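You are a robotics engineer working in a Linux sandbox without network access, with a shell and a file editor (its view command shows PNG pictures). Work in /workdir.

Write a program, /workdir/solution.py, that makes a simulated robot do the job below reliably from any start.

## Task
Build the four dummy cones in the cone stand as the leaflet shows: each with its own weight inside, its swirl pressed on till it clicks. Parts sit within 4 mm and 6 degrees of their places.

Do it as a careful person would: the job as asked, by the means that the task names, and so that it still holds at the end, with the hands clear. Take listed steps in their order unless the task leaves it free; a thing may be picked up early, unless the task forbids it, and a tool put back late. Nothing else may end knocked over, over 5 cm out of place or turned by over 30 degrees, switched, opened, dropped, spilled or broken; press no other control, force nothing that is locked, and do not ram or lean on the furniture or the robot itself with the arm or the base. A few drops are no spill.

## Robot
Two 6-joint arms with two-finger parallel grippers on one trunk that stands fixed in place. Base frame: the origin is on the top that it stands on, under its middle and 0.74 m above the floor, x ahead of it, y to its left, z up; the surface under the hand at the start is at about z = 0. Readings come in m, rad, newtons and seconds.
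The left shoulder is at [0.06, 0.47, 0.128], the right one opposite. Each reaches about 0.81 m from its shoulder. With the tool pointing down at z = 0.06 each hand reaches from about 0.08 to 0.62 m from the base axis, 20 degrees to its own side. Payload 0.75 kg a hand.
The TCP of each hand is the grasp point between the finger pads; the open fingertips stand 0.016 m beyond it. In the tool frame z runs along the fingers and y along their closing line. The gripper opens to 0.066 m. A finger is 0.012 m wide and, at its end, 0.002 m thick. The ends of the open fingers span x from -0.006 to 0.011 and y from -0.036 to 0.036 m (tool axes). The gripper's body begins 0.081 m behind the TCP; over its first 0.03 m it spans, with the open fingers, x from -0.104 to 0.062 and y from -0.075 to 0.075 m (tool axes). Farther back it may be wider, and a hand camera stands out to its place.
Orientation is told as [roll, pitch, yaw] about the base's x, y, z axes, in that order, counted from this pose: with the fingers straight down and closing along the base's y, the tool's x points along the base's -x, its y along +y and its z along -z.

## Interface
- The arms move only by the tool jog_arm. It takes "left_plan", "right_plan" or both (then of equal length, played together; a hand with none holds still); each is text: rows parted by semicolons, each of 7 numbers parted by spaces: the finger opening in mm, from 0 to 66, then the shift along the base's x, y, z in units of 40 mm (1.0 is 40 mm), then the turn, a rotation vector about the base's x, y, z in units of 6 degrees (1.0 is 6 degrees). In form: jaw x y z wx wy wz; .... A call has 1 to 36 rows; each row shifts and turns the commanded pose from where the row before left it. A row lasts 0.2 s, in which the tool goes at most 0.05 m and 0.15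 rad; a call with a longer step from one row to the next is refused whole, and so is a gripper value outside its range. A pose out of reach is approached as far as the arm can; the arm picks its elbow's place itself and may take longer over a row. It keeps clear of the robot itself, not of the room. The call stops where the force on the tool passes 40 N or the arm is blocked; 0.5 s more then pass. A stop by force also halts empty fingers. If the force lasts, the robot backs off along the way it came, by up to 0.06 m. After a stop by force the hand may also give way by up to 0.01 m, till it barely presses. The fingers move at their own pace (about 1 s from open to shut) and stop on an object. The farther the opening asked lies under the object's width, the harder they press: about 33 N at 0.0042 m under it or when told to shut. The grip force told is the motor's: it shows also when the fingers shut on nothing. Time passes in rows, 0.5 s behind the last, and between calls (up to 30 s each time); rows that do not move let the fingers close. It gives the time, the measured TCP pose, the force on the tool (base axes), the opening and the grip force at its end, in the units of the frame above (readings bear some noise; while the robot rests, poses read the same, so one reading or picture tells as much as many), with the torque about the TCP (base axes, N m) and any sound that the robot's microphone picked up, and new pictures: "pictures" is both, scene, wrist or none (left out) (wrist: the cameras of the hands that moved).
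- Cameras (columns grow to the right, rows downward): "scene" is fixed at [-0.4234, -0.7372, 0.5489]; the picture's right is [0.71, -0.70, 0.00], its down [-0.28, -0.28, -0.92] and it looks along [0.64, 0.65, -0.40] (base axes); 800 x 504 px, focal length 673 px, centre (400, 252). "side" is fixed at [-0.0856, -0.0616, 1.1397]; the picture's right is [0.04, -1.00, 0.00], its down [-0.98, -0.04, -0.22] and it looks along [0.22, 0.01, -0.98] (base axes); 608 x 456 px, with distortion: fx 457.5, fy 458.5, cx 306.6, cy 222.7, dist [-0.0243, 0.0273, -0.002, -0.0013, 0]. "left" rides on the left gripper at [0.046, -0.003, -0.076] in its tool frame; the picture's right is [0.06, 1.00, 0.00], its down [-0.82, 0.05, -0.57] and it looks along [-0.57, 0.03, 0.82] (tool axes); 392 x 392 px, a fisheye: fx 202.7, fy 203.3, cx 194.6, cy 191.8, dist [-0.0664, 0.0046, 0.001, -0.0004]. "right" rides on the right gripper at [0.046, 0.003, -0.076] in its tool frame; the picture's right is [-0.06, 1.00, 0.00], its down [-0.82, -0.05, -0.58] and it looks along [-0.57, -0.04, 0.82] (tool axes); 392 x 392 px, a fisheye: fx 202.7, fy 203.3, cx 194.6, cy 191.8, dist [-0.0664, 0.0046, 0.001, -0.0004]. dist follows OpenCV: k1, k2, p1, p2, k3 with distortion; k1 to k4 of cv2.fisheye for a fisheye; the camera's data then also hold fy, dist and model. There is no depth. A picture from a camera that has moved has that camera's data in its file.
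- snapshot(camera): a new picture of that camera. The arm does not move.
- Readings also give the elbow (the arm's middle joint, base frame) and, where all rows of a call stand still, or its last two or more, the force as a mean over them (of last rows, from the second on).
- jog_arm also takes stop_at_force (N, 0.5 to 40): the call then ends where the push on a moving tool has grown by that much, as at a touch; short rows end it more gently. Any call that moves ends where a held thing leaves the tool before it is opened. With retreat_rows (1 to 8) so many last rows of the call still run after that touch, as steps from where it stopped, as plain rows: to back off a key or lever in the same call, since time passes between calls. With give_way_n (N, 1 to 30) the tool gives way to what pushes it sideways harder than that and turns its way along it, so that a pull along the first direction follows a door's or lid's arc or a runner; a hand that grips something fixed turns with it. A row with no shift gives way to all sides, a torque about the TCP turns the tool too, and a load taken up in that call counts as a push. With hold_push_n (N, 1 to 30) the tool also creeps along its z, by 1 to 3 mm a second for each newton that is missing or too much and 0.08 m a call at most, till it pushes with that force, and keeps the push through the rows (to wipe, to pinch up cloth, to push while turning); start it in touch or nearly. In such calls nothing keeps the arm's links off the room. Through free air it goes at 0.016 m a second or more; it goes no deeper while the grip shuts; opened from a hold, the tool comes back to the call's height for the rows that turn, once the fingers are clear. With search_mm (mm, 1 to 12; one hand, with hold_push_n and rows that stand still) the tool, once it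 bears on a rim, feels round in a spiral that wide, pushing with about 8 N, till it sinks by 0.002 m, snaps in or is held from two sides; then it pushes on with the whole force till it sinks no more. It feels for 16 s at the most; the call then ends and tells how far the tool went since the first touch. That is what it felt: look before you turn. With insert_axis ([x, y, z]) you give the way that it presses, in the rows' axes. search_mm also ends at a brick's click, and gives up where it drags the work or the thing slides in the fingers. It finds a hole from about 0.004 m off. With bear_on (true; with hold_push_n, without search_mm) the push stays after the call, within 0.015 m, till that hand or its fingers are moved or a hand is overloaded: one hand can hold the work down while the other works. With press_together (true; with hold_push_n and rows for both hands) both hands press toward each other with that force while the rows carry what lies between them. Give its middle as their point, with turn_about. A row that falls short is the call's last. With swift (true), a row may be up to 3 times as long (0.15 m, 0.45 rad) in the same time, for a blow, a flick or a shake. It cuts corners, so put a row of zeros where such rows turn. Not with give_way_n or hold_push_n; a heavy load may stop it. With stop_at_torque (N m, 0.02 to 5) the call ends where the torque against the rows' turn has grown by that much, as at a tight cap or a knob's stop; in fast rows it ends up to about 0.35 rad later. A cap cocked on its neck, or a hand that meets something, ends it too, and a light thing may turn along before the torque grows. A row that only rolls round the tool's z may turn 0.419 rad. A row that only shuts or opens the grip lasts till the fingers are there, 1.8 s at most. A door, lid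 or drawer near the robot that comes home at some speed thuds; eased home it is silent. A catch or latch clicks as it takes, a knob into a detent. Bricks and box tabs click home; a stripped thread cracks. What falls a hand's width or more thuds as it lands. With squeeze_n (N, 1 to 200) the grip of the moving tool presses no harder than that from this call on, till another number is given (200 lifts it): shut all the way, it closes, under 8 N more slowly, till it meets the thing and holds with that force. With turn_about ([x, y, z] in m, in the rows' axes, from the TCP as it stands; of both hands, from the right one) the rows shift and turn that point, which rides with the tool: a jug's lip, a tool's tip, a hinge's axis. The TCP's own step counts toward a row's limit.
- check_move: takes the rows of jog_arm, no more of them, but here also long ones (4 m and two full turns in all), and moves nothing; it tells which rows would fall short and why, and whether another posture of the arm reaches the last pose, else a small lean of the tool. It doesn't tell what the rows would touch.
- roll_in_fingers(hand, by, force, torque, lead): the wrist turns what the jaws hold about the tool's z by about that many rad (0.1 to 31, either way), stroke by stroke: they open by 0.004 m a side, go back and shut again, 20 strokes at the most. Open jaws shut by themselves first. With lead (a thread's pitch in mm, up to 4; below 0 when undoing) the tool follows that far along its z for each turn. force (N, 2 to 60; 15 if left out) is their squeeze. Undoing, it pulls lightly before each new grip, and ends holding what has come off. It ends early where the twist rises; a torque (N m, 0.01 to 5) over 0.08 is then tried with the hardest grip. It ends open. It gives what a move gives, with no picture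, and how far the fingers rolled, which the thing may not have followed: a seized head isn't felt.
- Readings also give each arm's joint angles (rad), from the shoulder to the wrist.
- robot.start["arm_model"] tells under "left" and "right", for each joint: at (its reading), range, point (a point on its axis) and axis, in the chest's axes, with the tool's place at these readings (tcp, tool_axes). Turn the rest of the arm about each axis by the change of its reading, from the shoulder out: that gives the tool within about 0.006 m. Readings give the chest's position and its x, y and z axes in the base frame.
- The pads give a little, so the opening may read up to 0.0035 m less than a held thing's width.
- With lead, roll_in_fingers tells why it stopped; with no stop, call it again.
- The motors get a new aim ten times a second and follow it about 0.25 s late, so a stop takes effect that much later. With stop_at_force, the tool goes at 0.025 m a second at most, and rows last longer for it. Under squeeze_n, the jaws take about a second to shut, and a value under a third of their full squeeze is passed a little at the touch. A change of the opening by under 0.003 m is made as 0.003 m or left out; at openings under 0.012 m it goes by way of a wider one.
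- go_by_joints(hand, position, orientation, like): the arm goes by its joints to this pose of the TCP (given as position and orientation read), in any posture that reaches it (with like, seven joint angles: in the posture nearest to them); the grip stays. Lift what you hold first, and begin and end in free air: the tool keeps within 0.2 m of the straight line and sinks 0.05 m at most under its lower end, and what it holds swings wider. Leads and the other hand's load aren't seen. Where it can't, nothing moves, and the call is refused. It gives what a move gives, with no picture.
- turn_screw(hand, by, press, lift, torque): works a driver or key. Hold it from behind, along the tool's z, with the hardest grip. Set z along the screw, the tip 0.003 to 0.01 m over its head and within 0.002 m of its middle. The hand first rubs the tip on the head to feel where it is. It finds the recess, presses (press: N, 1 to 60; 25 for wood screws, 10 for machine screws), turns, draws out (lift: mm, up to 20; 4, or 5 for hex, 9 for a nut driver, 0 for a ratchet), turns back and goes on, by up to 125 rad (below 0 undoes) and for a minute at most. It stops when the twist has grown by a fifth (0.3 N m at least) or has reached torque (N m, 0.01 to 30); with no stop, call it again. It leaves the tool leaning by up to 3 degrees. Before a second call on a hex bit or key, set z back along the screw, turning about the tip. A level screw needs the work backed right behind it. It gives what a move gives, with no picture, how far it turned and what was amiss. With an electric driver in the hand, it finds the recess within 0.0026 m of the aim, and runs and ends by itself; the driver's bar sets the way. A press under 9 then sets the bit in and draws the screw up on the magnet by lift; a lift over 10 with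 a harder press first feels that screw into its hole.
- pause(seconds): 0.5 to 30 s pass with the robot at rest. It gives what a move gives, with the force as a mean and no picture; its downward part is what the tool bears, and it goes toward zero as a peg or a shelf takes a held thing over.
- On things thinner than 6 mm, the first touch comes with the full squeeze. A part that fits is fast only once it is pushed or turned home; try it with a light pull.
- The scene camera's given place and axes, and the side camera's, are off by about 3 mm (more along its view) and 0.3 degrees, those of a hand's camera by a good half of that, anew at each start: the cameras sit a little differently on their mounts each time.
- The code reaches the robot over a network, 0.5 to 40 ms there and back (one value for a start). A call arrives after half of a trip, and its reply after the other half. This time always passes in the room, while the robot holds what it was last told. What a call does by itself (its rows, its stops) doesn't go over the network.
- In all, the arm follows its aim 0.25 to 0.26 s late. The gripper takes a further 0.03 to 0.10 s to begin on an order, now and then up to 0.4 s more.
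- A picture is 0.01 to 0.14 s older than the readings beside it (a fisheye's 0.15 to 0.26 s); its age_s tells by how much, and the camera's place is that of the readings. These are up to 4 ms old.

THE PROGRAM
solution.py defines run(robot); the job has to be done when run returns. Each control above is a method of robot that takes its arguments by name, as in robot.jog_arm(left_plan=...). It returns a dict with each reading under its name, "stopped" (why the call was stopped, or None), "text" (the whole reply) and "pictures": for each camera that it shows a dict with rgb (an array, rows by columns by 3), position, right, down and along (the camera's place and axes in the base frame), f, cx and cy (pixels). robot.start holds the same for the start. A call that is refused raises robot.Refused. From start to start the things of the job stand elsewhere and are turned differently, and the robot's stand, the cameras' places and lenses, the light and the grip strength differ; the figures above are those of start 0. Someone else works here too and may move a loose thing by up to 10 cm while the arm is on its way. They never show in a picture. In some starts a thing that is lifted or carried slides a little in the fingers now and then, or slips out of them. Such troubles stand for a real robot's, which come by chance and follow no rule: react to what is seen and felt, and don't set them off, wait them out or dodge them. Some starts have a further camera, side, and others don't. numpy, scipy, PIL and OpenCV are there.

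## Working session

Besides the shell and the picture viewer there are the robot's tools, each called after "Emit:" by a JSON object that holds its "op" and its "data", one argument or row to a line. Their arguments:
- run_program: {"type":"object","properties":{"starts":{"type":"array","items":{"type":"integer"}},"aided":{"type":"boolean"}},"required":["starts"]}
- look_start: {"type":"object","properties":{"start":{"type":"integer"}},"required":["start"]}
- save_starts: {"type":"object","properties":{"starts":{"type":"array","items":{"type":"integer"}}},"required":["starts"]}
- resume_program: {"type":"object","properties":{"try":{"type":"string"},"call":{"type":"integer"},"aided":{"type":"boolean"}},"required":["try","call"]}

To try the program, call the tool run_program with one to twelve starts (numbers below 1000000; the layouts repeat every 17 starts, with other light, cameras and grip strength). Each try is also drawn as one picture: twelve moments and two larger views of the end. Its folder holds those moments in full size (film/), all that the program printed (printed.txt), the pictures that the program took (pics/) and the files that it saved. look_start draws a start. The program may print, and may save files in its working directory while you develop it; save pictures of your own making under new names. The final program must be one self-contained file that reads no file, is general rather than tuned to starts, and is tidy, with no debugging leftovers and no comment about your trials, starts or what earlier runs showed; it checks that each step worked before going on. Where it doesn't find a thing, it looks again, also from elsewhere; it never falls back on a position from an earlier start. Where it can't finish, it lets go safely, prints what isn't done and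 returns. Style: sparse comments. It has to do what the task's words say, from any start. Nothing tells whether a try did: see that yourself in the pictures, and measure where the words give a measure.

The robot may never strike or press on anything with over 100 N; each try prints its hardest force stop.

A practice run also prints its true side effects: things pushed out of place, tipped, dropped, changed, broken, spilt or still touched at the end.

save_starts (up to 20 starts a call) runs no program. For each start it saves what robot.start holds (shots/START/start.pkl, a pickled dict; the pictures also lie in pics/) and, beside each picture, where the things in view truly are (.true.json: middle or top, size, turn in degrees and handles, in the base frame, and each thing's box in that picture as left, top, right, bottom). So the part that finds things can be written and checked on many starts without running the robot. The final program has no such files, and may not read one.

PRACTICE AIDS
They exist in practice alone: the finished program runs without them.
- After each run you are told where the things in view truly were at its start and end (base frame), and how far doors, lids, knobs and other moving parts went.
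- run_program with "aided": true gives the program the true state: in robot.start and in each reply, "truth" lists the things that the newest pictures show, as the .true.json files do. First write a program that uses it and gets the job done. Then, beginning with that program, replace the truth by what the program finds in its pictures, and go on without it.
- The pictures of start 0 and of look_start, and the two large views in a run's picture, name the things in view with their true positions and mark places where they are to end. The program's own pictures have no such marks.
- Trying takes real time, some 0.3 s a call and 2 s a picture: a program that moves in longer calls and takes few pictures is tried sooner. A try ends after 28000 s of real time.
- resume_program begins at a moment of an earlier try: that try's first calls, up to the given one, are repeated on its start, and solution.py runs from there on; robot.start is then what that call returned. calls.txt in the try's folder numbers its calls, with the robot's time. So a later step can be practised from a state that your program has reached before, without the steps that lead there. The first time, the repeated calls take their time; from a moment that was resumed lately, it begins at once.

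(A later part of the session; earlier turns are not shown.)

```bash
cd /workdir && cat src/d_world.py
```

```text
class World:
    """What is known of the bench: the fixtures, the parts and both arms' errors."""

    def __init__(self, arms):
        size = len(ARM_SPREAD)
        self.arms = arms
        self.blocks = {arms[0]: slice(0, size), arms[1]: slice(size, 2 * size),
                       "stand": slice(2 * size, 2 * size + 3), "rack": slice(2 * size + 3, None)}
        self.state = np.zeros(2 * size + 6)
        self.covariance = np.diag(np.r_[ARM_SPREAD, ARM_SPREAD, [.1] * 6] ** 2)
        self.fixtures = {}
        self.leaflet, self.leaflet_scores = None, 0
        self.parts, self.dropped = [], set()

    def fixture(self, name, state=None):
        return flat_pose(*(self.state if state is None else state)[self.blocks[name]])

    def hole(self, slot):
        return self.fixture("stand") @ pose((0, HOLES[slot], 0))

    def seat(self, kind, slot):
        return pose(self.hole(slot)[:3, 3] + UP * SEAT[kind])

    def pockets(self):
        return [self.fixture("rack") @ pose((0, y, RACK_FLOOR)) for y in POCKETS]

    def in_slot(self, slot):
        return [p for p in self.parts if p.place == "stand" and p.slot == slot]

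    def under_stand(self, eye, points):
        """Which points lie behind the stand's top."""
        share = (STAND_TOP - eye[2]) / np.minimum(points[..., 2:] - eye[2], -1e-6)
        local = carried(inverse(self.fixture("stand")), eye + share * (points - eye))
        return ((share[..., 0] < .98) & (abs(local[..., 0] + .0105) < .0475)
                & (abs(local[..., 1]) < .168) & ("stand" in self.fixtures))

    def hidden(self, eye, points, but=None):
        hidden = self.under_stand(eye, points)
        for part in self.parts:
            if part is not but:
                hidden |= part.covers(eye, points - eye, .98, .0015)
        return hidden

    def contrast(self, eye, points, part):
        """Which way the tone changes from the part's outline to what lies behind it."""
        behind = np.zeros((len(points), 3))
        if part.name not in TINTS:
            return behind
        for other in sorted(self.parts, key=lambda p: -np.linalg.norm(p.middle - eye)):
            if other is not part and other.name in TINTS:
                behind[other.covers(eye, points - eye)] = TINTS[other.name]
        return unit(behind - TINTS[part.name])

    def match(self, picture, part, reach):
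        """For each visible edge of the part a row of (point, slopes, error, strength)."""
        edges, outline = part.edges(picture.eye)
        if len(edges):
            pixels, normals = picture.trace(edges)
            keep = picture.sample(picture.clear, pixels) > 0
            keep &= ~self.hidden(picture.eye, edges[:, :3], part)
        if not len(edges) or not keep.any():
            return np.zeros((0, 8))
        points, pixels, normals = edges[keep, :3], pixels[keep], normals[keep]
        outward = np.sign(((pixels - picture.project(part.middle)) * normals).sum(1))
        change = (outward * outline[keep])[:, None] * self.contrast(picture.eye, points, part)
        found, strength = picture.find_edges(pixels, normals, reach, change)
        error = ((found - pixels) * normals).sum(1)
        return np.c_[points, picture.slopes(points, normals), error, strength]

    def fit(self, pictures, part, spread, pivot=None, prior=None, reaches=(5, 3, 2, 2)):
        """Fits the part to its edges; the columns of spread are the prior's one-sigma twists.

        Gives the share of the visible edges that were found, and how many those are.
        """
        pivot = pose(UP * (part.height / 2 if pivot is None else pivot))
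        prior = (part.pose if prior is None else prior) @ pivot
        stiffness = np.linalg.inv(spread @ spread.T)
        for reach in reaches:
            matches = np.vstack([self.match(picture, part, reach) for picture in pictures])
            if len(matches) < 8:
                return 0., 0
            points, slopes, (error, strength) = matches[:, :3], matches[:, 3:6], matches[:, 6:].T
            centre = (part.pose @ pivot)[:3, 3]
            J = np.hstack([slopes, np.cross(points - centre, slopes)])
            drift, step = twist_between(prior, part.pose @ pivot), np.zeros(6)
            for _ in range(4):
                weight = strength / (1 + ((error - J @ step) * 3 / reach) ** 2) * (2 / reach) ** 2
                step = np.linalg.solve(J.T @ (J * weight[:, None]) + stiffness,
                                       J.T @ (weight * error) - stiffness @ drift)
            part.pose = nudged(part.pose, step, centre)
        good = (strength > 0) & (abs(error - J @ step) < (1.6 if part.kind == "swirl" else 1))
        return good.mean(), good.sum()

    def adjust(self, arm, picture, start, fixtures, reaches, anchors=None):
        """One iterated Kalman update from the fixtures' edges.

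        Anchors are rough pixels of the stand's edges to begin from. Gives the new state, its
        covariance, and for each fixture the share and number of edges that were found.
        """
        own, joints = self.blocks[arm], arm.joints(arm.reading)
        state, information = start.copy(), np.linalg.inv(self.covariance)
        owner = np.concatenate([[name] * len(edges) for name, edges in fixtures.items()])

        def camera(errors):
            return arm.true_pose(arm.reading, errors, joints) @ arm.mount

        picture.pose = camera(state[own])
        by_errors = np.array([twist_between(picture.pose, camera(state[own] + 1e-4 * e)) / 1e-4
                              for e in np.eye(len(ARM_SPREAD))]).T
        for reach in ([] if anchors is None else [None] * 3) + list(reaches):
            edges = np.vstack([carried_edges(self.fixture(name, state), model)
                               for name, model in fixtures.items()])
            points, (pixels, normals) = edges[:, :3], picture.trace(edges)
            visible = ((picture.sample(picture.clear, pixels) > 0)
                       & (unit(picture.eye - points)[:, 2] > .2) & ~self.hidden(picture.eye, points))
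            if reach is None:
                found, strength = pixels.copy(), .01 * (owner == "stand")
                found[owner == "stand"] = anchors
            else:
                found, strength = picture.find_edges(pixels, normals, reach)
                strength = strength * visible * min(1, (2 / reach) ** 2)
            error, slopes = ((found - pixels) * normals).sum(1), picture.slopes(points, normals)
            J = np.zeros((len(points), len(state)))
            J[:, own] = -np.hstack([slopes, np.cross(points - picture.eye, slopes)]) @ by_errors
            for name in fixtures:
                lever = points - self.fixture(name, state)[:3, 3]
                J[:, self.blocks[name]] = (np.c_[slopes[:, :2], np.cross(lever, slopes)[:, 2]]
                                           * (owner == name)[:, None])
            step = np.zeros(len(state))
            for power in 1, 1, 2, 2:
                weight = strength / (1 + ((error - J @ step) * 2.5 / (reach or 999)) ** 2) ** power
                normal = J.T @ (J * weight[:, None]) + information
                step = np.linalg.solve(normal, J.T @ (weight * error) - information @ (state - start))
            state = state + step
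            picture.pose = camera(state[own])
        good = (strength > 0) & (abs(error - J @ step) < .8)
        match = {name: (good[owner == name].sum() / max(visible[owner == name].sum(), 1),
                        good[owner == name].sum()) for name in fixtures}
        return state, np.linalg.inv(normal), match

    def accept(self, state, covariance):
        for part in self.parts:
            if part.place in self.fixtures:
                part.pose = (self.fixture(part.place, state) @ inverse(self.fixture(part.place))
                             @ part.pose)
        self.state, self.covariance = state, covariance
        for arm in self.arms:
            arm.errors = state[self.blocks[arm]]

    def lock_on(self, arm, picture):
        """Searches the whole picture for the stand."""
        rough, results = picture.pose, []
        for guess in picture.stand_guesses():
            picture.pose, start = rough, self.state.copy()
            if "stand" not in self.fixtures:
                start[self.blocks["stand"]] = guess
            anchors = picture.project(carried(flat_pose(*guess), STAND_EDGES[:, :3]))
            results.append(self.adjust(arm, picture, start, {**self.fixtures, "stand": STAND_EDGES},
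                                       (6, 5, 4, 3, 3, 2, 2), anchors))
            if results[-1][2]["stand"][0] > .75:
                break
        state, covariance, match = max(results, key=lambda result: np.prod(result[2]["stand"]))
        _note('lock', arm.side, fmt(match))  # DEV
        if match["stand"][0] > .6 and match["stand"][1] > 80:
            self.accept(state, covariance)
            self.fixtures["stand"], arm.calibrated = STAND_EDGES, True

    def find_rack(self, pictures):
        """Takes the rack as found once the pictures show all four weights in it."""
        for guess in peaks(sum(picture.rack_scores() for picture in pictures), 5):
            self.parts = weights = self.name_weights(pictures, flat_pose(*guess))
            spread = np.diag([.004, .004, .0005, .005, .005, .001])
            shares = [self.fit(pictures, weight, spread)[0] for weight in weights]
            if weights and np.median(shares) > .55:
                feet = np.array([weight.pose[:2, 3] for weight in weights])
                (along, centre), misfit = np.polyfit(POCKETS, feet, 1, full=True)[:2]
                _note('rack', [w.name for w in weights], np.round(shares, 2).tolist(), (centre - guess[:2]) * 1e3, np.sqrt(misfit) * 1e3)  # DEV
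                if misfit.sum() < .005 ** 2:
                    block = self.blocks["rack"]
                    self.state[block] = *centre, np.arctan2(-along[0], along[1])
                    self.covariance[block, block] = np.diag([.001, .0005, .01]) ** 2
                    self.fixtures["rack"] = RACK_EDGES
                    for weight, pocket in zip(weights, self.pockets()):
                        weight.pose = pocket
                    return
        self.parts = []

    @staticmethod
    def name_weights(pictures, rack):
        """The weights in the rack, told apart by their colours; none if that is not plain."""
        posts = [Part("steel", rack @ pose((0, y, RACK_FLOOR))) for y in POCKETS]
        counts, totals = np.zeros((4, 4)), np.full((4, 1), 10)
        for picture in pictures:
            masks = np.stack([picture.coloured(name) for name in WEIGHTS], -1)
            for count, total, post in zip(counts, totals, posts):
                rows, columns, rays = picture.around(post.middle, .06)
                own = post.covers(picture.eye, rays, grow=-.003)
                own &= picture.clear[rows, columns] > 0
                for other in posts:
                    if other is not post:
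                        own &= ~other.covers(picture.eye, rays)
                count += masks[rows, columns][own].sum(0)
                total += own.sum()
        pockets, names = linear_sum_assignment(-counts / totals)
        _note('votes', (counts / totals * 10).ravel())  # DEV
        if (counts / totals)[pockets, names].min() < .35:
            return []
        return [Part(WEIGHTS[n], posts[p].pose, "rack") for p, n in zip(pockets, names)]

    def locate_camera(self, arm, picture):
        """Improves the arm's calibration from the fixtures that a hand picture shows."""
        local = np.arange(len(self.state))[self.blocks[arm]][-6:]
        self.state[local] = self.covariance[local] = self.covariance[:, local] = 0
        self.covariance[local, local] = ARM_SPREAD[-6:] ** 2
        if arm.calibrated:
            unsure = np.sqrt(np.diag(self.covariance)[self.blocks[arm]][3:6]).max() > .008
            state, covariance, match = self.adjust(arm, picture, self.state, self.fixtures,
                                                   (8, 6, 4, 3, 2, 2) if unsure else (3, 2, 2))
            _note('track', arm.side, unsure, fmt(match), state[local] * 1e3)  # DEV
            if match["stand"][0] > .55 and match["stand"][1] > 25:
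                self.accept(state, covariance)
        else:
            self.lock_on(arm, picture)
        self.accept(self.state, self.covariance)
        picture.pose = arm.tool @ arm.mount

    def locate_fixed_camera(self, picture):
        edges = np.vstack([carried_edges(self.fixture(name), model)
                           for name, model in self.fixtures.items()])
        given, edges = picture.pose, edges[~self.hidden(picture.eye, edges[:, :3])]
        match = picture.align(edges, .005, (5, 4, 3, 2, 2))
        _note('fixed', round(match, 2), (picture.eye - given[:3, 3]) * 1e3)  # DEV
        if match < .5:
            picture.pose = given

    def find_leaflet(self, picture):
        """Adds up the evidence of all pictures so far; the leaflet cannot overlap the stand."""
        self.leaflet_scores = self.leaflet_scores + picture.leaflet_scores()
        behind_stand = SWEEP_X > self.fixture("stand")[0, 3] + .04
        self.leaflet = flat_pose(*peaks(self.leaflet_scores * behind_stand[:, None], 1)[0])
        _note('leaflet', twist_between(np.eye(4), self.leaflet)[[0, 1, 5]] * [1e3, 1e3, 57.3])  # DEV

    def leaflet_distance(self, points):
        if self.leaflet is None:
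            return np.ones(points.shape[:-1])
        local = carried(inverse(self.leaflet), points)
        face = unit(LEAFLET_SLOPE[::-1] * (-1, 1, 1))
        return np.maximum(local @ face, box_distance(local, (0, -LEAFLET_HALF, -1),
                                                     (.195, LEAFLET_HALF, LEAFLET_SLOPE[2])))

    def robot_distance(self, points):
        """Distance to the camera mast and the arms' bases."""
        mast = np.linalg.norm(np.cross(points - MAST_FOOT, MAST_AXIS), axis=-1) - .04
        distances = [np.maximum(mast, .11 - points[..., 2])]
        posts = [((0, 0), .056, .05), ((0, 0), .046, .11)]
        for arm in self.arms:
            posts += [(arm.shoulder[:2], .068, .16), (arm.shoulder[:2], .105, .012)]
        for centre, radius, top in posts:
            radial = np.linalg.norm(points[..., :2] - centre, axis=-1) - radius
            distances.append(np.maximum(radial, points[..., 2] - top))
        return np.min(distances, 0)

    def fixture_distance(self, points):
        """Distance to all that is not a part."""
        distances = [self.leaflet_distance(points) - .006, self.robot_distance(points)]
        boxes = {"stand": [((-.056, -.167, -1), (.035, .167, STAND_TOP)),
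                           ((-.056, -.187, -1), (.035, .187, .005))],
                 "rack": [((-.019, -.109, -1), (.019, .109, RACK_TOP)),
                          ((-.012, -.13, -1), (.012, .13, .005))]}
        if "stand" in self.fixtures:
            distances.append(self.fixture("stand")[0, 3] + STAND_TO_WALL - points[..., 0])
        for name in self.fixtures:
            local = carried(inverse(self.fixture(name)), points)
            distances += [box_distance(local, low, high) for low, high in boxes[name]]
        return np.min(distances, 0)

    def distance(self, points, but=()):
        return np.min([self.fixture_distance(points)]
                      + [part.distance(points) for part in self.parts if part not in but], 0)

    def votes(self, picture, part, mask, radius=.075):
        """Rays near the part: +1 where they show its colour, 0 where it would be hidden, else -1."""
        rows, columns, rays = picture.around(part.middle, radius)
        points = picture.eye + rays * np.linalg.norm(part.middle - picture.eye)
        clear = picture.clear[rows, columns] > 0
        votes = np.where(mask[rows, columns], 1., self.hidden(picture.eye, points, part) - 1.)
        return rows, columns, rays, votes * clear

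    def filled(self, pictures, part):
        """How much of the part's silhouettes shows its colour."""
        inside = []
        for picture in pictures:
            *_, rays, votes = self.votes(picture, part, picture.coloured(part.name))
            inside += list(votes[part.covers(picture.eye, rays)])
        return inside.count(1) / max(np.count_nonzero(inside), 20)

    def colour_mask(self, picture, name, but=None):
        """Where the picture shows that colour, other than on parts that are accounted for."""
        mask = picture.coloured(name)
        if name == "cone":
            mask |= (picture.light < -1.1) & (picture.chroma > .12) & (abs(picture.hue - 35) < 45)
        mask = (mask & (picture.clear > 0)).astype(np.uint8)
        mask = cv2.morphologyEx(mask, cv2.MORPH_OPEN, np.ones((3, 3)))
        contours, _ = cv2.findContours(mask, cv2.RETR_EXTERNAL, cv2.CHAIN_APPROX_SIMPLE)
        rows, columns = np.nonzero(cv2.drawContours(mask, contours, -1, 1, -1))
        rays = picture.rays_at(rows, columns)
        for part in self.parts:
            if part.place != "bench" and part is not but:
                known = part.covers(picture.eye, rays, grow=.003 if picture.fisheye else .008)
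                mask[rows[known], columns[known]] = 0
        return mask

    def detect(self, picture, name):
        """Parts of that name which the picture shows standing on the bench."""
        mask = self.colour_mask(picture, name)
        unexplained, found = mask.copy(), []
        for _ in range(12):
            depth = cv2.distanceTransform(unexplained, cv2.DIST_L2, 3)
            row, column = np.unravel_index(depth.argmax(), depth.shape)
            if depth[row, column] < 4:
                break
            cv2.circle(unexplained, (int(column), int(row)), int(2 * depth[row, column]), 0, -1)
            ray = picture.rays_at(row, column)
            spot = picture.at_height(ray, .06 if name == "cone" else .025)
            part = Part(name, pose(spot * (1, 1, 0)))
            scale = np.linalg.norm(spot - picture.eye) / picture.focal[0]
            if (not on_bench(spot) or ray[2] > -.28 or self.leaflet_distance(spot) < -.01
                    or depth[row, column] * scale < .4 * part.radius):
                continue
            rows, columns, rays, votes = self.votes(picture, part, mask)
            climb(part, [(picture.eye, rays, votes)], .002 * np.eye(6)[:2])
            inside = votes[part.covers(picture.eye, rays)]
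            shown = (inside > 0).sum() / max(len(inside), 1)
            if shown < .45 or (inside < 0).sum() > .36 * (inside > 0).sum():
                continue
            share, _ = self.fit([picture], part, np.diag([.01, .01, .001, .004, .004, .001]))
            if share > .55:
                own = part.covers(picture.eye, rays, grow=.004)
                hull = cv2.convexHull(np.c_[columns[own], rows[own]].astype(np.int32))
                for image in mask, unexplained:
                    cv2.fillConvexPoly(image, hull, 0)
                part.doubt = scale * (3 if picture.fisheye else 6) / (shown * share * -ray[2])
                part.seen_in = picture
                part.quality = (shown, share)  # DEV
                found.append(part)
        return found

    def refit(self, picture, part, close, wide, twists, pivot):
        """Fits a part close to where it was; if that is poor, also from each of the twists."""
        prior, mask = part.pose, picture.coloured(part.name)
        view = picture.eye, *self.votes(picture, part, mask)[2:]

        def rated(share, count):
            filled = gathered(part, [view]) if part.name in TINTS else 1
            return share * count * max(filled, 1) ** 2, share, part.pose

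        best = rated(*self.fit([picture], part, close, pivot))
        _note('inhand' if part.place == 'hand' else 'refit', round(best[1], 2))  # DEV
        if best[1] < .75:
            fits = [(1.25 * best[0], *best[1:])]
            for twist in twists:
                part.pose = nudged(prior, twist, carried(prior, UP * pivot))
                fits.append(rated(*self.fit([picture], part, wide, pivot, prior, (7, 5, 3, 2, 2))))
            best = max(fits, key=lambda fit: fit[0])
        part.pose = best[2]
        return best[1]

    def find_in_hand(self, picture, arm, just_gripped):
        """Fits the held part, which may have slid or turned between the pads."""
        axes = np.kron(np.eye(2), arm.tool[:3, :3])
        slides = [axes @ (x, 0, 0, 0, turn, 0) - np.r_[UP * drop, 0, 0, 0] for x, drop, turn
                  in product((-.005, 0, .005), (-.005, 0, .005, .011, .018), (-.2, 0, .2))]
        return self.refit(picture, arm.held, axes * (.002, .0005, .002, .005, .03, .005),
                          axes * (.006, .0005, .008, .01, .15, .01),
                          [] if just_gripped else slides, GRIP_HEIGHT[arm.held.kind]) > .45

    def find_again(self, picture, part):
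        """Fits a part that sits in the rack or the stand, or is astray."""
        astray = part.place == "astray"
        turn = .01 if part.upright else .04
        spread = np.diag([.002, .002, .002 if astray else .0005, turn, turn, turn])
        shifts = [np.r_[picture.pose[:3, :2] @ shift, 0, 0, 0]
                  for shift in product((-.005, 0, .005), repeat=2) if astray]
        share = self.refit(picture, part, spread, 2 * spread, shifts, part.height / 2)
        part.pose = raised(part.pose, max(-part.gap - .001, 0))
        return share

    def missing(self, picture, part):
        """Whether the picture plainly shows bare bench where the part should be."""
        rows, columns, rays, votes = self.votes(picture, part, picture.coloured(part.name))
        inside = part.covers(picture.eye, rays)
        bare = (picture.light[rows, columns] > -.6) & (picture.chroma[rows, columns] < .11)
        return inside.sum() > 30 and (bare & (votes < 0))[inside].mean() > .75

    def update_parts(self, picture):
        """Brings the list of standing cones and swirls up to date with a picture."""
        for name in ("cone",) + SWIRLS:
            known = [p for p in self.parts if (p.name, p.place) == (name, "bench")]
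            self.parts = [p for p in self.parts if p not in known]
            for new in self.detect(picture, name):
                old = min(known, key=lambda p: apart(p.pose, new.pose), default=None)
                if old is None or apart(old.pose, new.pose) > .045:
                    known += [] if name in self.dropped else [new]
                    continue
                if new.doubt < 3 * old.doubt:
                    old.pose, old.doubt = new.pose, new.doubt
                    old.quality = new.quality  # DEV
                old.seen_in = picture
            self.parts += known
            for part in known:
                if part.seen_in is not picture and self.missing(picture, part):
                    _note('missing', part.name, part.pose[:3, 3] * 1e3)  # DEV
                    self.parts.remove(part)
```

```bash
cd /workdir && cat src/e_plan.py
```

```text
PAD, TIP = np.array([.004, 0, .009]), np.array([.004, 0, .0174])
GRIP_HEIGHT = {"cone": .065, "weight": .071, "swirl": .019}
RELEASE = {"cone": .064, "weight": .024, "swirl": .064}
# Height of a part's foot when it is home, and where it enters its seat.
SEAT = {"cone": .005, "weight": .009, "swirl": .073}
ENTRY = {"cone": STAND_TOP, "weight": .081, "swirl": .089}
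REACH, NEAREST, MOST_ROLL = .592, .125, 2.4
TILTS = np.radians([-20, -10, 0, 5, 10, 15, 20, 25, 30, 35, 40])
ALL_TILTS = np.radians(np.arange(-130, 131, 5))
SPINS = np.radians(np.arange(0, 360, 15))
RELAY_COST, DRAG_COST = 2.5, 40
# Leans at which a fallen part may be let go, with their costs: it rights itself, or it lies.
SLANTS = {"cone": {0: 0, .17: 1.5, 1.38: 14}, "weight": {0: 0, 1.57: 14},
          "swirl": {0: 0, .2: .5, .38: 2, 2.04: 14}}

# One move of a part: into its slot, to a spot of the bench for another grip, or a drag (no slot).
Leg = namedtuple("Leg", "cost arm part frame tilt spin slot spot slant")


def grasp(kind, tilt=0., spin=0.):
    """The tool pose in a part's frame; tilt turns the hand about its closing line."""
    shallow = .004 * np.clip(tilt / .7, -1, 1) ** 3 * (kind == "weight")
    return (pose(UP * GRIP_HEIGHT[kind], UP * spin) @ pose((-shallow, 0, 0), (0, -tilt, 0))
            @ FINGERS_DOWN @ pose(-PAD))


def touch(tilt, spin=0.):
    """The tool pose that has the shut fingertips at the origin."""
    return pose(turn=UP * spin) @ pose(turn=(0, -tilt, 0)) @ FINGERS_DOWN @ pose(-TIP)


def crest(part, frame):
    """The top of the ring by which a fallen part is gripped."""
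    top = unit(UP - frame[2, 2] * frame[:3, 2]) * part.radius
    return pose(carried(frame, UP * GRIP_HEIGHT[part.kind]) + top)


def frames_of(part):
    """The part's frame, with y level; a fallen weight has one for each end."""
    if part.upright:
        return [part.frame]
    bearing = np.arctan2(part.pose[1, 2], part.pose[0, 2])
    frame = pose(part.pose[:3, 3], UP * bearing) @ pose(turn=(0, lean(part.pose), 0))
    return [frame] + [frame @ pose(UP * part.height, (np.pi, 0, 0))] * (part.kind == "weight")


def opening_for(part):
    if part.kind != "weight":
        return WIDE_OPEN
    return .036 if part.upright else .026


def hand_shape(opening):
    """Spheres that cover the hand, as rows of (centre, radius) in the tool frame."""
    corners = np.array([finger_section(opening, z) for z in np.linspace(.0174, -.055, 9)])
    fingers = np.vstack([corners.reshape(-1, 3), corners[:, :, 1::2].mean(2).reshape(-1, 3)])
    rail = [(x, y, -.086, .012) for x in (-.02, .015) for y in np.linspace(-.065, .065, 9)]
    body = [(.052, 0, -.082, .018), (-.07, 0, -.112, .028), (-.098, 0, -.112, .028),
            (0, 0, -.14, .045), (0, 0, -.2, .045)]
    return np.vstack([np.c_[fingers, np.zeros(len(fingers))], rail, body])


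class Planner:
    """Chooses hands, grips and ways that keep clear of what stands on the bench."""

    def __init__(self, world):
        self.world = world

    def clearance(self, poses, spheres, but=()):
        points = poses[..., None, :3, 3] + spheres[:, :3] @ poses[..., :3, :3].swapaxes(-1, -2)
        height = points[..., 2] * np.where(spheres[:, 3], 1, 3)  # fingertips may go near the bench
        return (np.minimum(self.world.distance(points, but), height) - spheres[:, 3]).min(-1)

    def room(self, arm, poses, opening, but=()):
        """The clearance of the empty hand and the forearm."""
        forearm = arm.wrist(poses) - np.multiply.outer([0, .06, .12], arm.forearm(poses))
        return np.minimum(self.clearance(poses, hand_shape(opening), but),
                          self.world.distance(forearm).min(0) - .048)

    def costs(self, arm, poses, opening, rise, but, least_room=.001):
        """How awkward tool poses are that are approached from rise metres above."""
        stretch = np.maximum(arm.stretch(poses), arm.stretch(raised(poses, rise)))
        radius = np.linalg.norm((arm.wrist(poses) - arm.shoulder)[..., :2], axis=-1)
        roll, (along, below), skew = arm.roll(poses), arm.bend(poses), poses[..., 2, 1]
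        usable = ((stretch < REACH) & (radius > NEAREST) & (abs(roll) < MOST_ROLL) & (along > -.42)
                  & (below > .25) & (abs(skew) < .55) & (poses[..., 2, 2] < -.3))
        room = np.full(usable.shape, -1.)
        room[usable] = self.room(arm, poses[usable], opening, but)
        cost = (6 * (1 + poses[..., 2, 2]) + .15 * roll ** 2 + 6 * skew ** 2
                + (np.maximum(stretch - .56, 0) / .03) ** 2 + (np.maximum(.5 - below, 0) / .2) ** 2
                + (np.maximum(.014 - room, 0) / .006) ** 2)
        return np.where(room > least_room, cost, np.inf)

    def best_spins(self, arm, frame, grips, *limits):
        """For each grip the cheapest spin about the frame's z, and its cost."""
        spins = np.array([pose(turn=UP * spin) for spin in SPINS])
        costs = self.costs(arm, frame @ spins @ grips[:, None], *limits)
        return SPINS[costs.argmin(1)], costs.min(1)

    def with_(self, part):
        return self.world.in_slot(part.slot) if part.place == "stand" else [part]

    def free_spots(self, part, arms, count=8):
        """Places on the bench with room around them, handy for these arms."""
        xs, ys = np.meshgrid(np.arange(.08, .5, .02), np.arange(-.44, .45, .02))
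        spots = np.c_[xs.ravel(), ys.ravel(), np.zeros(xs.size)]
        room = np.minimum(*(self.world.distance(spots + UP * z, [part]) for z in (.002, .06)))
        far = np.max([np.linalg.norm(spots - arm.shoulder, axis=1) for arm in arms], 0)
        rank = np.where(room > .042, abs(far - .4) - np.minimum(room, .16 / len(arms)), np.inf)
        best = []
        while len(best) < count and np.isfinite(rank.min()):
            best.append(spots[rank.argmin()])
            rank[np.linalg.norm(spots - best[-1], axis=1) < .1 / len(arms)] = np.inf
        return [pose(spot) for spot in best]

    def ends_standing(self, part, slot, grips):
        """Where a standing part may go next, as (arm, cost of each grip, spot, slant)."""
        kind, arms = part.kind, self.world.arms
        seat, rise = self.world.seat(kind, slot), ENTRY[kind] - SEAT[kind] + .012
        places = {arm: self.best_spins(arm, seat, grips, RELEASE[kind], rise,
                                       [part] + self.world.in_slot(slot))[1] for arm in arms}
        yield from ((arm, places[arm], None, 0) for arm in arms)
        for spot in self.free_spots(part, arms):
            there = {arm: self.best_spins(arm, spot, grips, opening_for(part), .04, [part])[1]
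                     for arm in arms}
            rest = RELAY_COST + min((there[arm] + places[arm]).min() for arm in arms)
            yield from ((arm, there[arm] + rest, spot, 0) for arm in arms)

    def ends_fallen(self, part, grips):
        for arm in self.world.arms:
            for spot in self.free_spots(part, [arm], 4):
                for slant, rest in SLANTS[part.kind].items():
                    for slant in {slant, -slant}:
                        there = self.best_spins(arm, spot, part.resting(slant) @ grips,
                                                opening_for(part), .04, [part])[1]
                        yield arm, there + rest + RELAY_COST, spot, slant

    def plan(self, part, slot):
        """The next leg of a part's way to a slot, or None."""
        tilts, frames = TILTS if part.upright else ALL_TILTS, frames_of(part)
        grips = np.array([grasp(part.kind, tilt) for tilt in tilts])
        limits = opening_for(part), .04, self.with_(part)
        picks = {arm: [(frame, *self.best_spins(arm, frame, grips, *limits)) for frame in frames]
                 for arm in self.world.arms}
        best = None
        for arm, ends, spot, slant in (self.ends_standing(part, slot, grips) if part.upright
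                                       else self.ends_fallen(part, grips)):
            if spot is not None and best and best.cost < RELAY_COST:
                break
            tried = sum(.5 + np.exp(-((tilts - tilt) / .1) ** 2)
                        for hand, tilt in part.failed_grips if hand is arm)
            for frame, spins, costs in picks[arm]:
                total = costs + ends + tried
                k = total.argmin()
                if total[k] < (best.cost if best else np.inf):
                    best = Leg(total[k], arm, part, frame, tilts[k], spins[k], slot, spot, slant)
        return best

    def plan_drag(self, part):
        """How to put a fingertip on a fallen part, or None."""
        tilts, legs = np.radians(np.arange(-40, 41, 10)), []
        touches = np.array([touch(tilt) for tilt in tilts])
        for arm, frame in product(self.world.arms, frames_of(part)):
            spins, costs = self.best_spins(arm, crest(part, frame), touches, 0, .04, [part])
            k = costs.argmin()
            legs.append(Leg(costs[k] + DRAG_COST, arm, part, frame, tilts[k], spins[k], None, None, 0))
        return min((leg for leg in legs if leg.cost < np.inf), key=lambda leg: leg.cost, default=None)

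    def way_out(self, part):
        """The level shift that gives a fallen part the most room."""
        shifts = circle((0, 0, 0), .01 + .8 * part.radius, 24)[:, :3]
        places = part.axis + shifts[:, None] / 2 + UP * np.array([0, .025])[:, None, None, None]
        room = np.minimum(self.world.distance(places, [part]), .05)
        return shifts[(room.min(2) + room.mean(2)).sum(0).argmax()]

    def put_pose(self, arm, place, slant, rise, but):
        """The best pose for setting the held part down at a place, or None."""
        part = arm.held
        grip = part.resting(slant) @ inverse(arm.hold)
        (spin,), (cost,) = self.best_spins(arm, place, grip[None], RELEASE[part.kind], rise,
                                           [part] + but, -.003)
        _note('put cost', cost)  # DEV
        return place @ pose(turn=UP * spin) @ part.resting(slant) if np.isfinite(cost) else None

    def allows(self, arm, T, part, rise=0., but=()):
        """Whether the hand has room and reach to take or leave the part at this pose."""
        room = self.room(arm, T, RELEASE[part.kind], [*self.with_(part), *but])
        return room > -.003 and arm.stretch(raised(T, rise)) < REACH + .005

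    def route(self, arm, target):
        """Up, round the arm's base and down again, as low as leaves room to spare."""
        start, spheres = arm.tool, hand_shape(max(arm.opening, arm.jaw))
        if arm.held:
            heights = np.linspace(.015, arm.held.height - .015, 4)
            radii = np.maximum(np.interp(heights, *arm.held.profile.T[::-1]), .015)
            spheres = np.vstack([spheres, np.c_[carried(arm.hold, np.outer(heights, UP)), radii]])
        first, last = arm.polar(start), arm.polar(target)
        pace = np.array([.03 / max(first[1], last[1]), .03, .03, .1, .1, .1])
        far = apart(start, target) > .04 or np.linalg.norm((last - first)[3:]) > .5
        routes = []
        for level in np.arange(min(first[2], last[2]), .33, .02):
            corners = np.array([first, first, last, last])
            corners[1:3, 2] = np.maximum(corners[1:3, 2], level)
            legs = [[arm.within_reach(arm.from_polar(step)) for step in
                     np.linspace(a, b, int(np.ceil(np.linalg.norm((b - a) / pace))) + 1)[1:]]
                    for a, b in zip(corners[:-1], corners[1:])]
            across = legs[0][-1:] + legs[1] or [target]
            room = self.clearance(np.array(across), spheres, [arm.held]).min()
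            lowest = min((carried(T, spheres[:, :3])[:, 2] - spheres[:, 3]).min() for T in across)
            if far:
                room = min(room, lowest - CONE_HEIGHT + .006)
            routes.append((room, sum(legs, [])))
            if room > (.02 if far else .005):
                break
        room, path = max(routes, key=lambda route: route[0])
        _note('route', round(level, 2), round(room * 1e3), len(path))  # DEV
        if room < 0:
            raise Setback("there is no free way for the %s arm" % arm.side)
        return path
```

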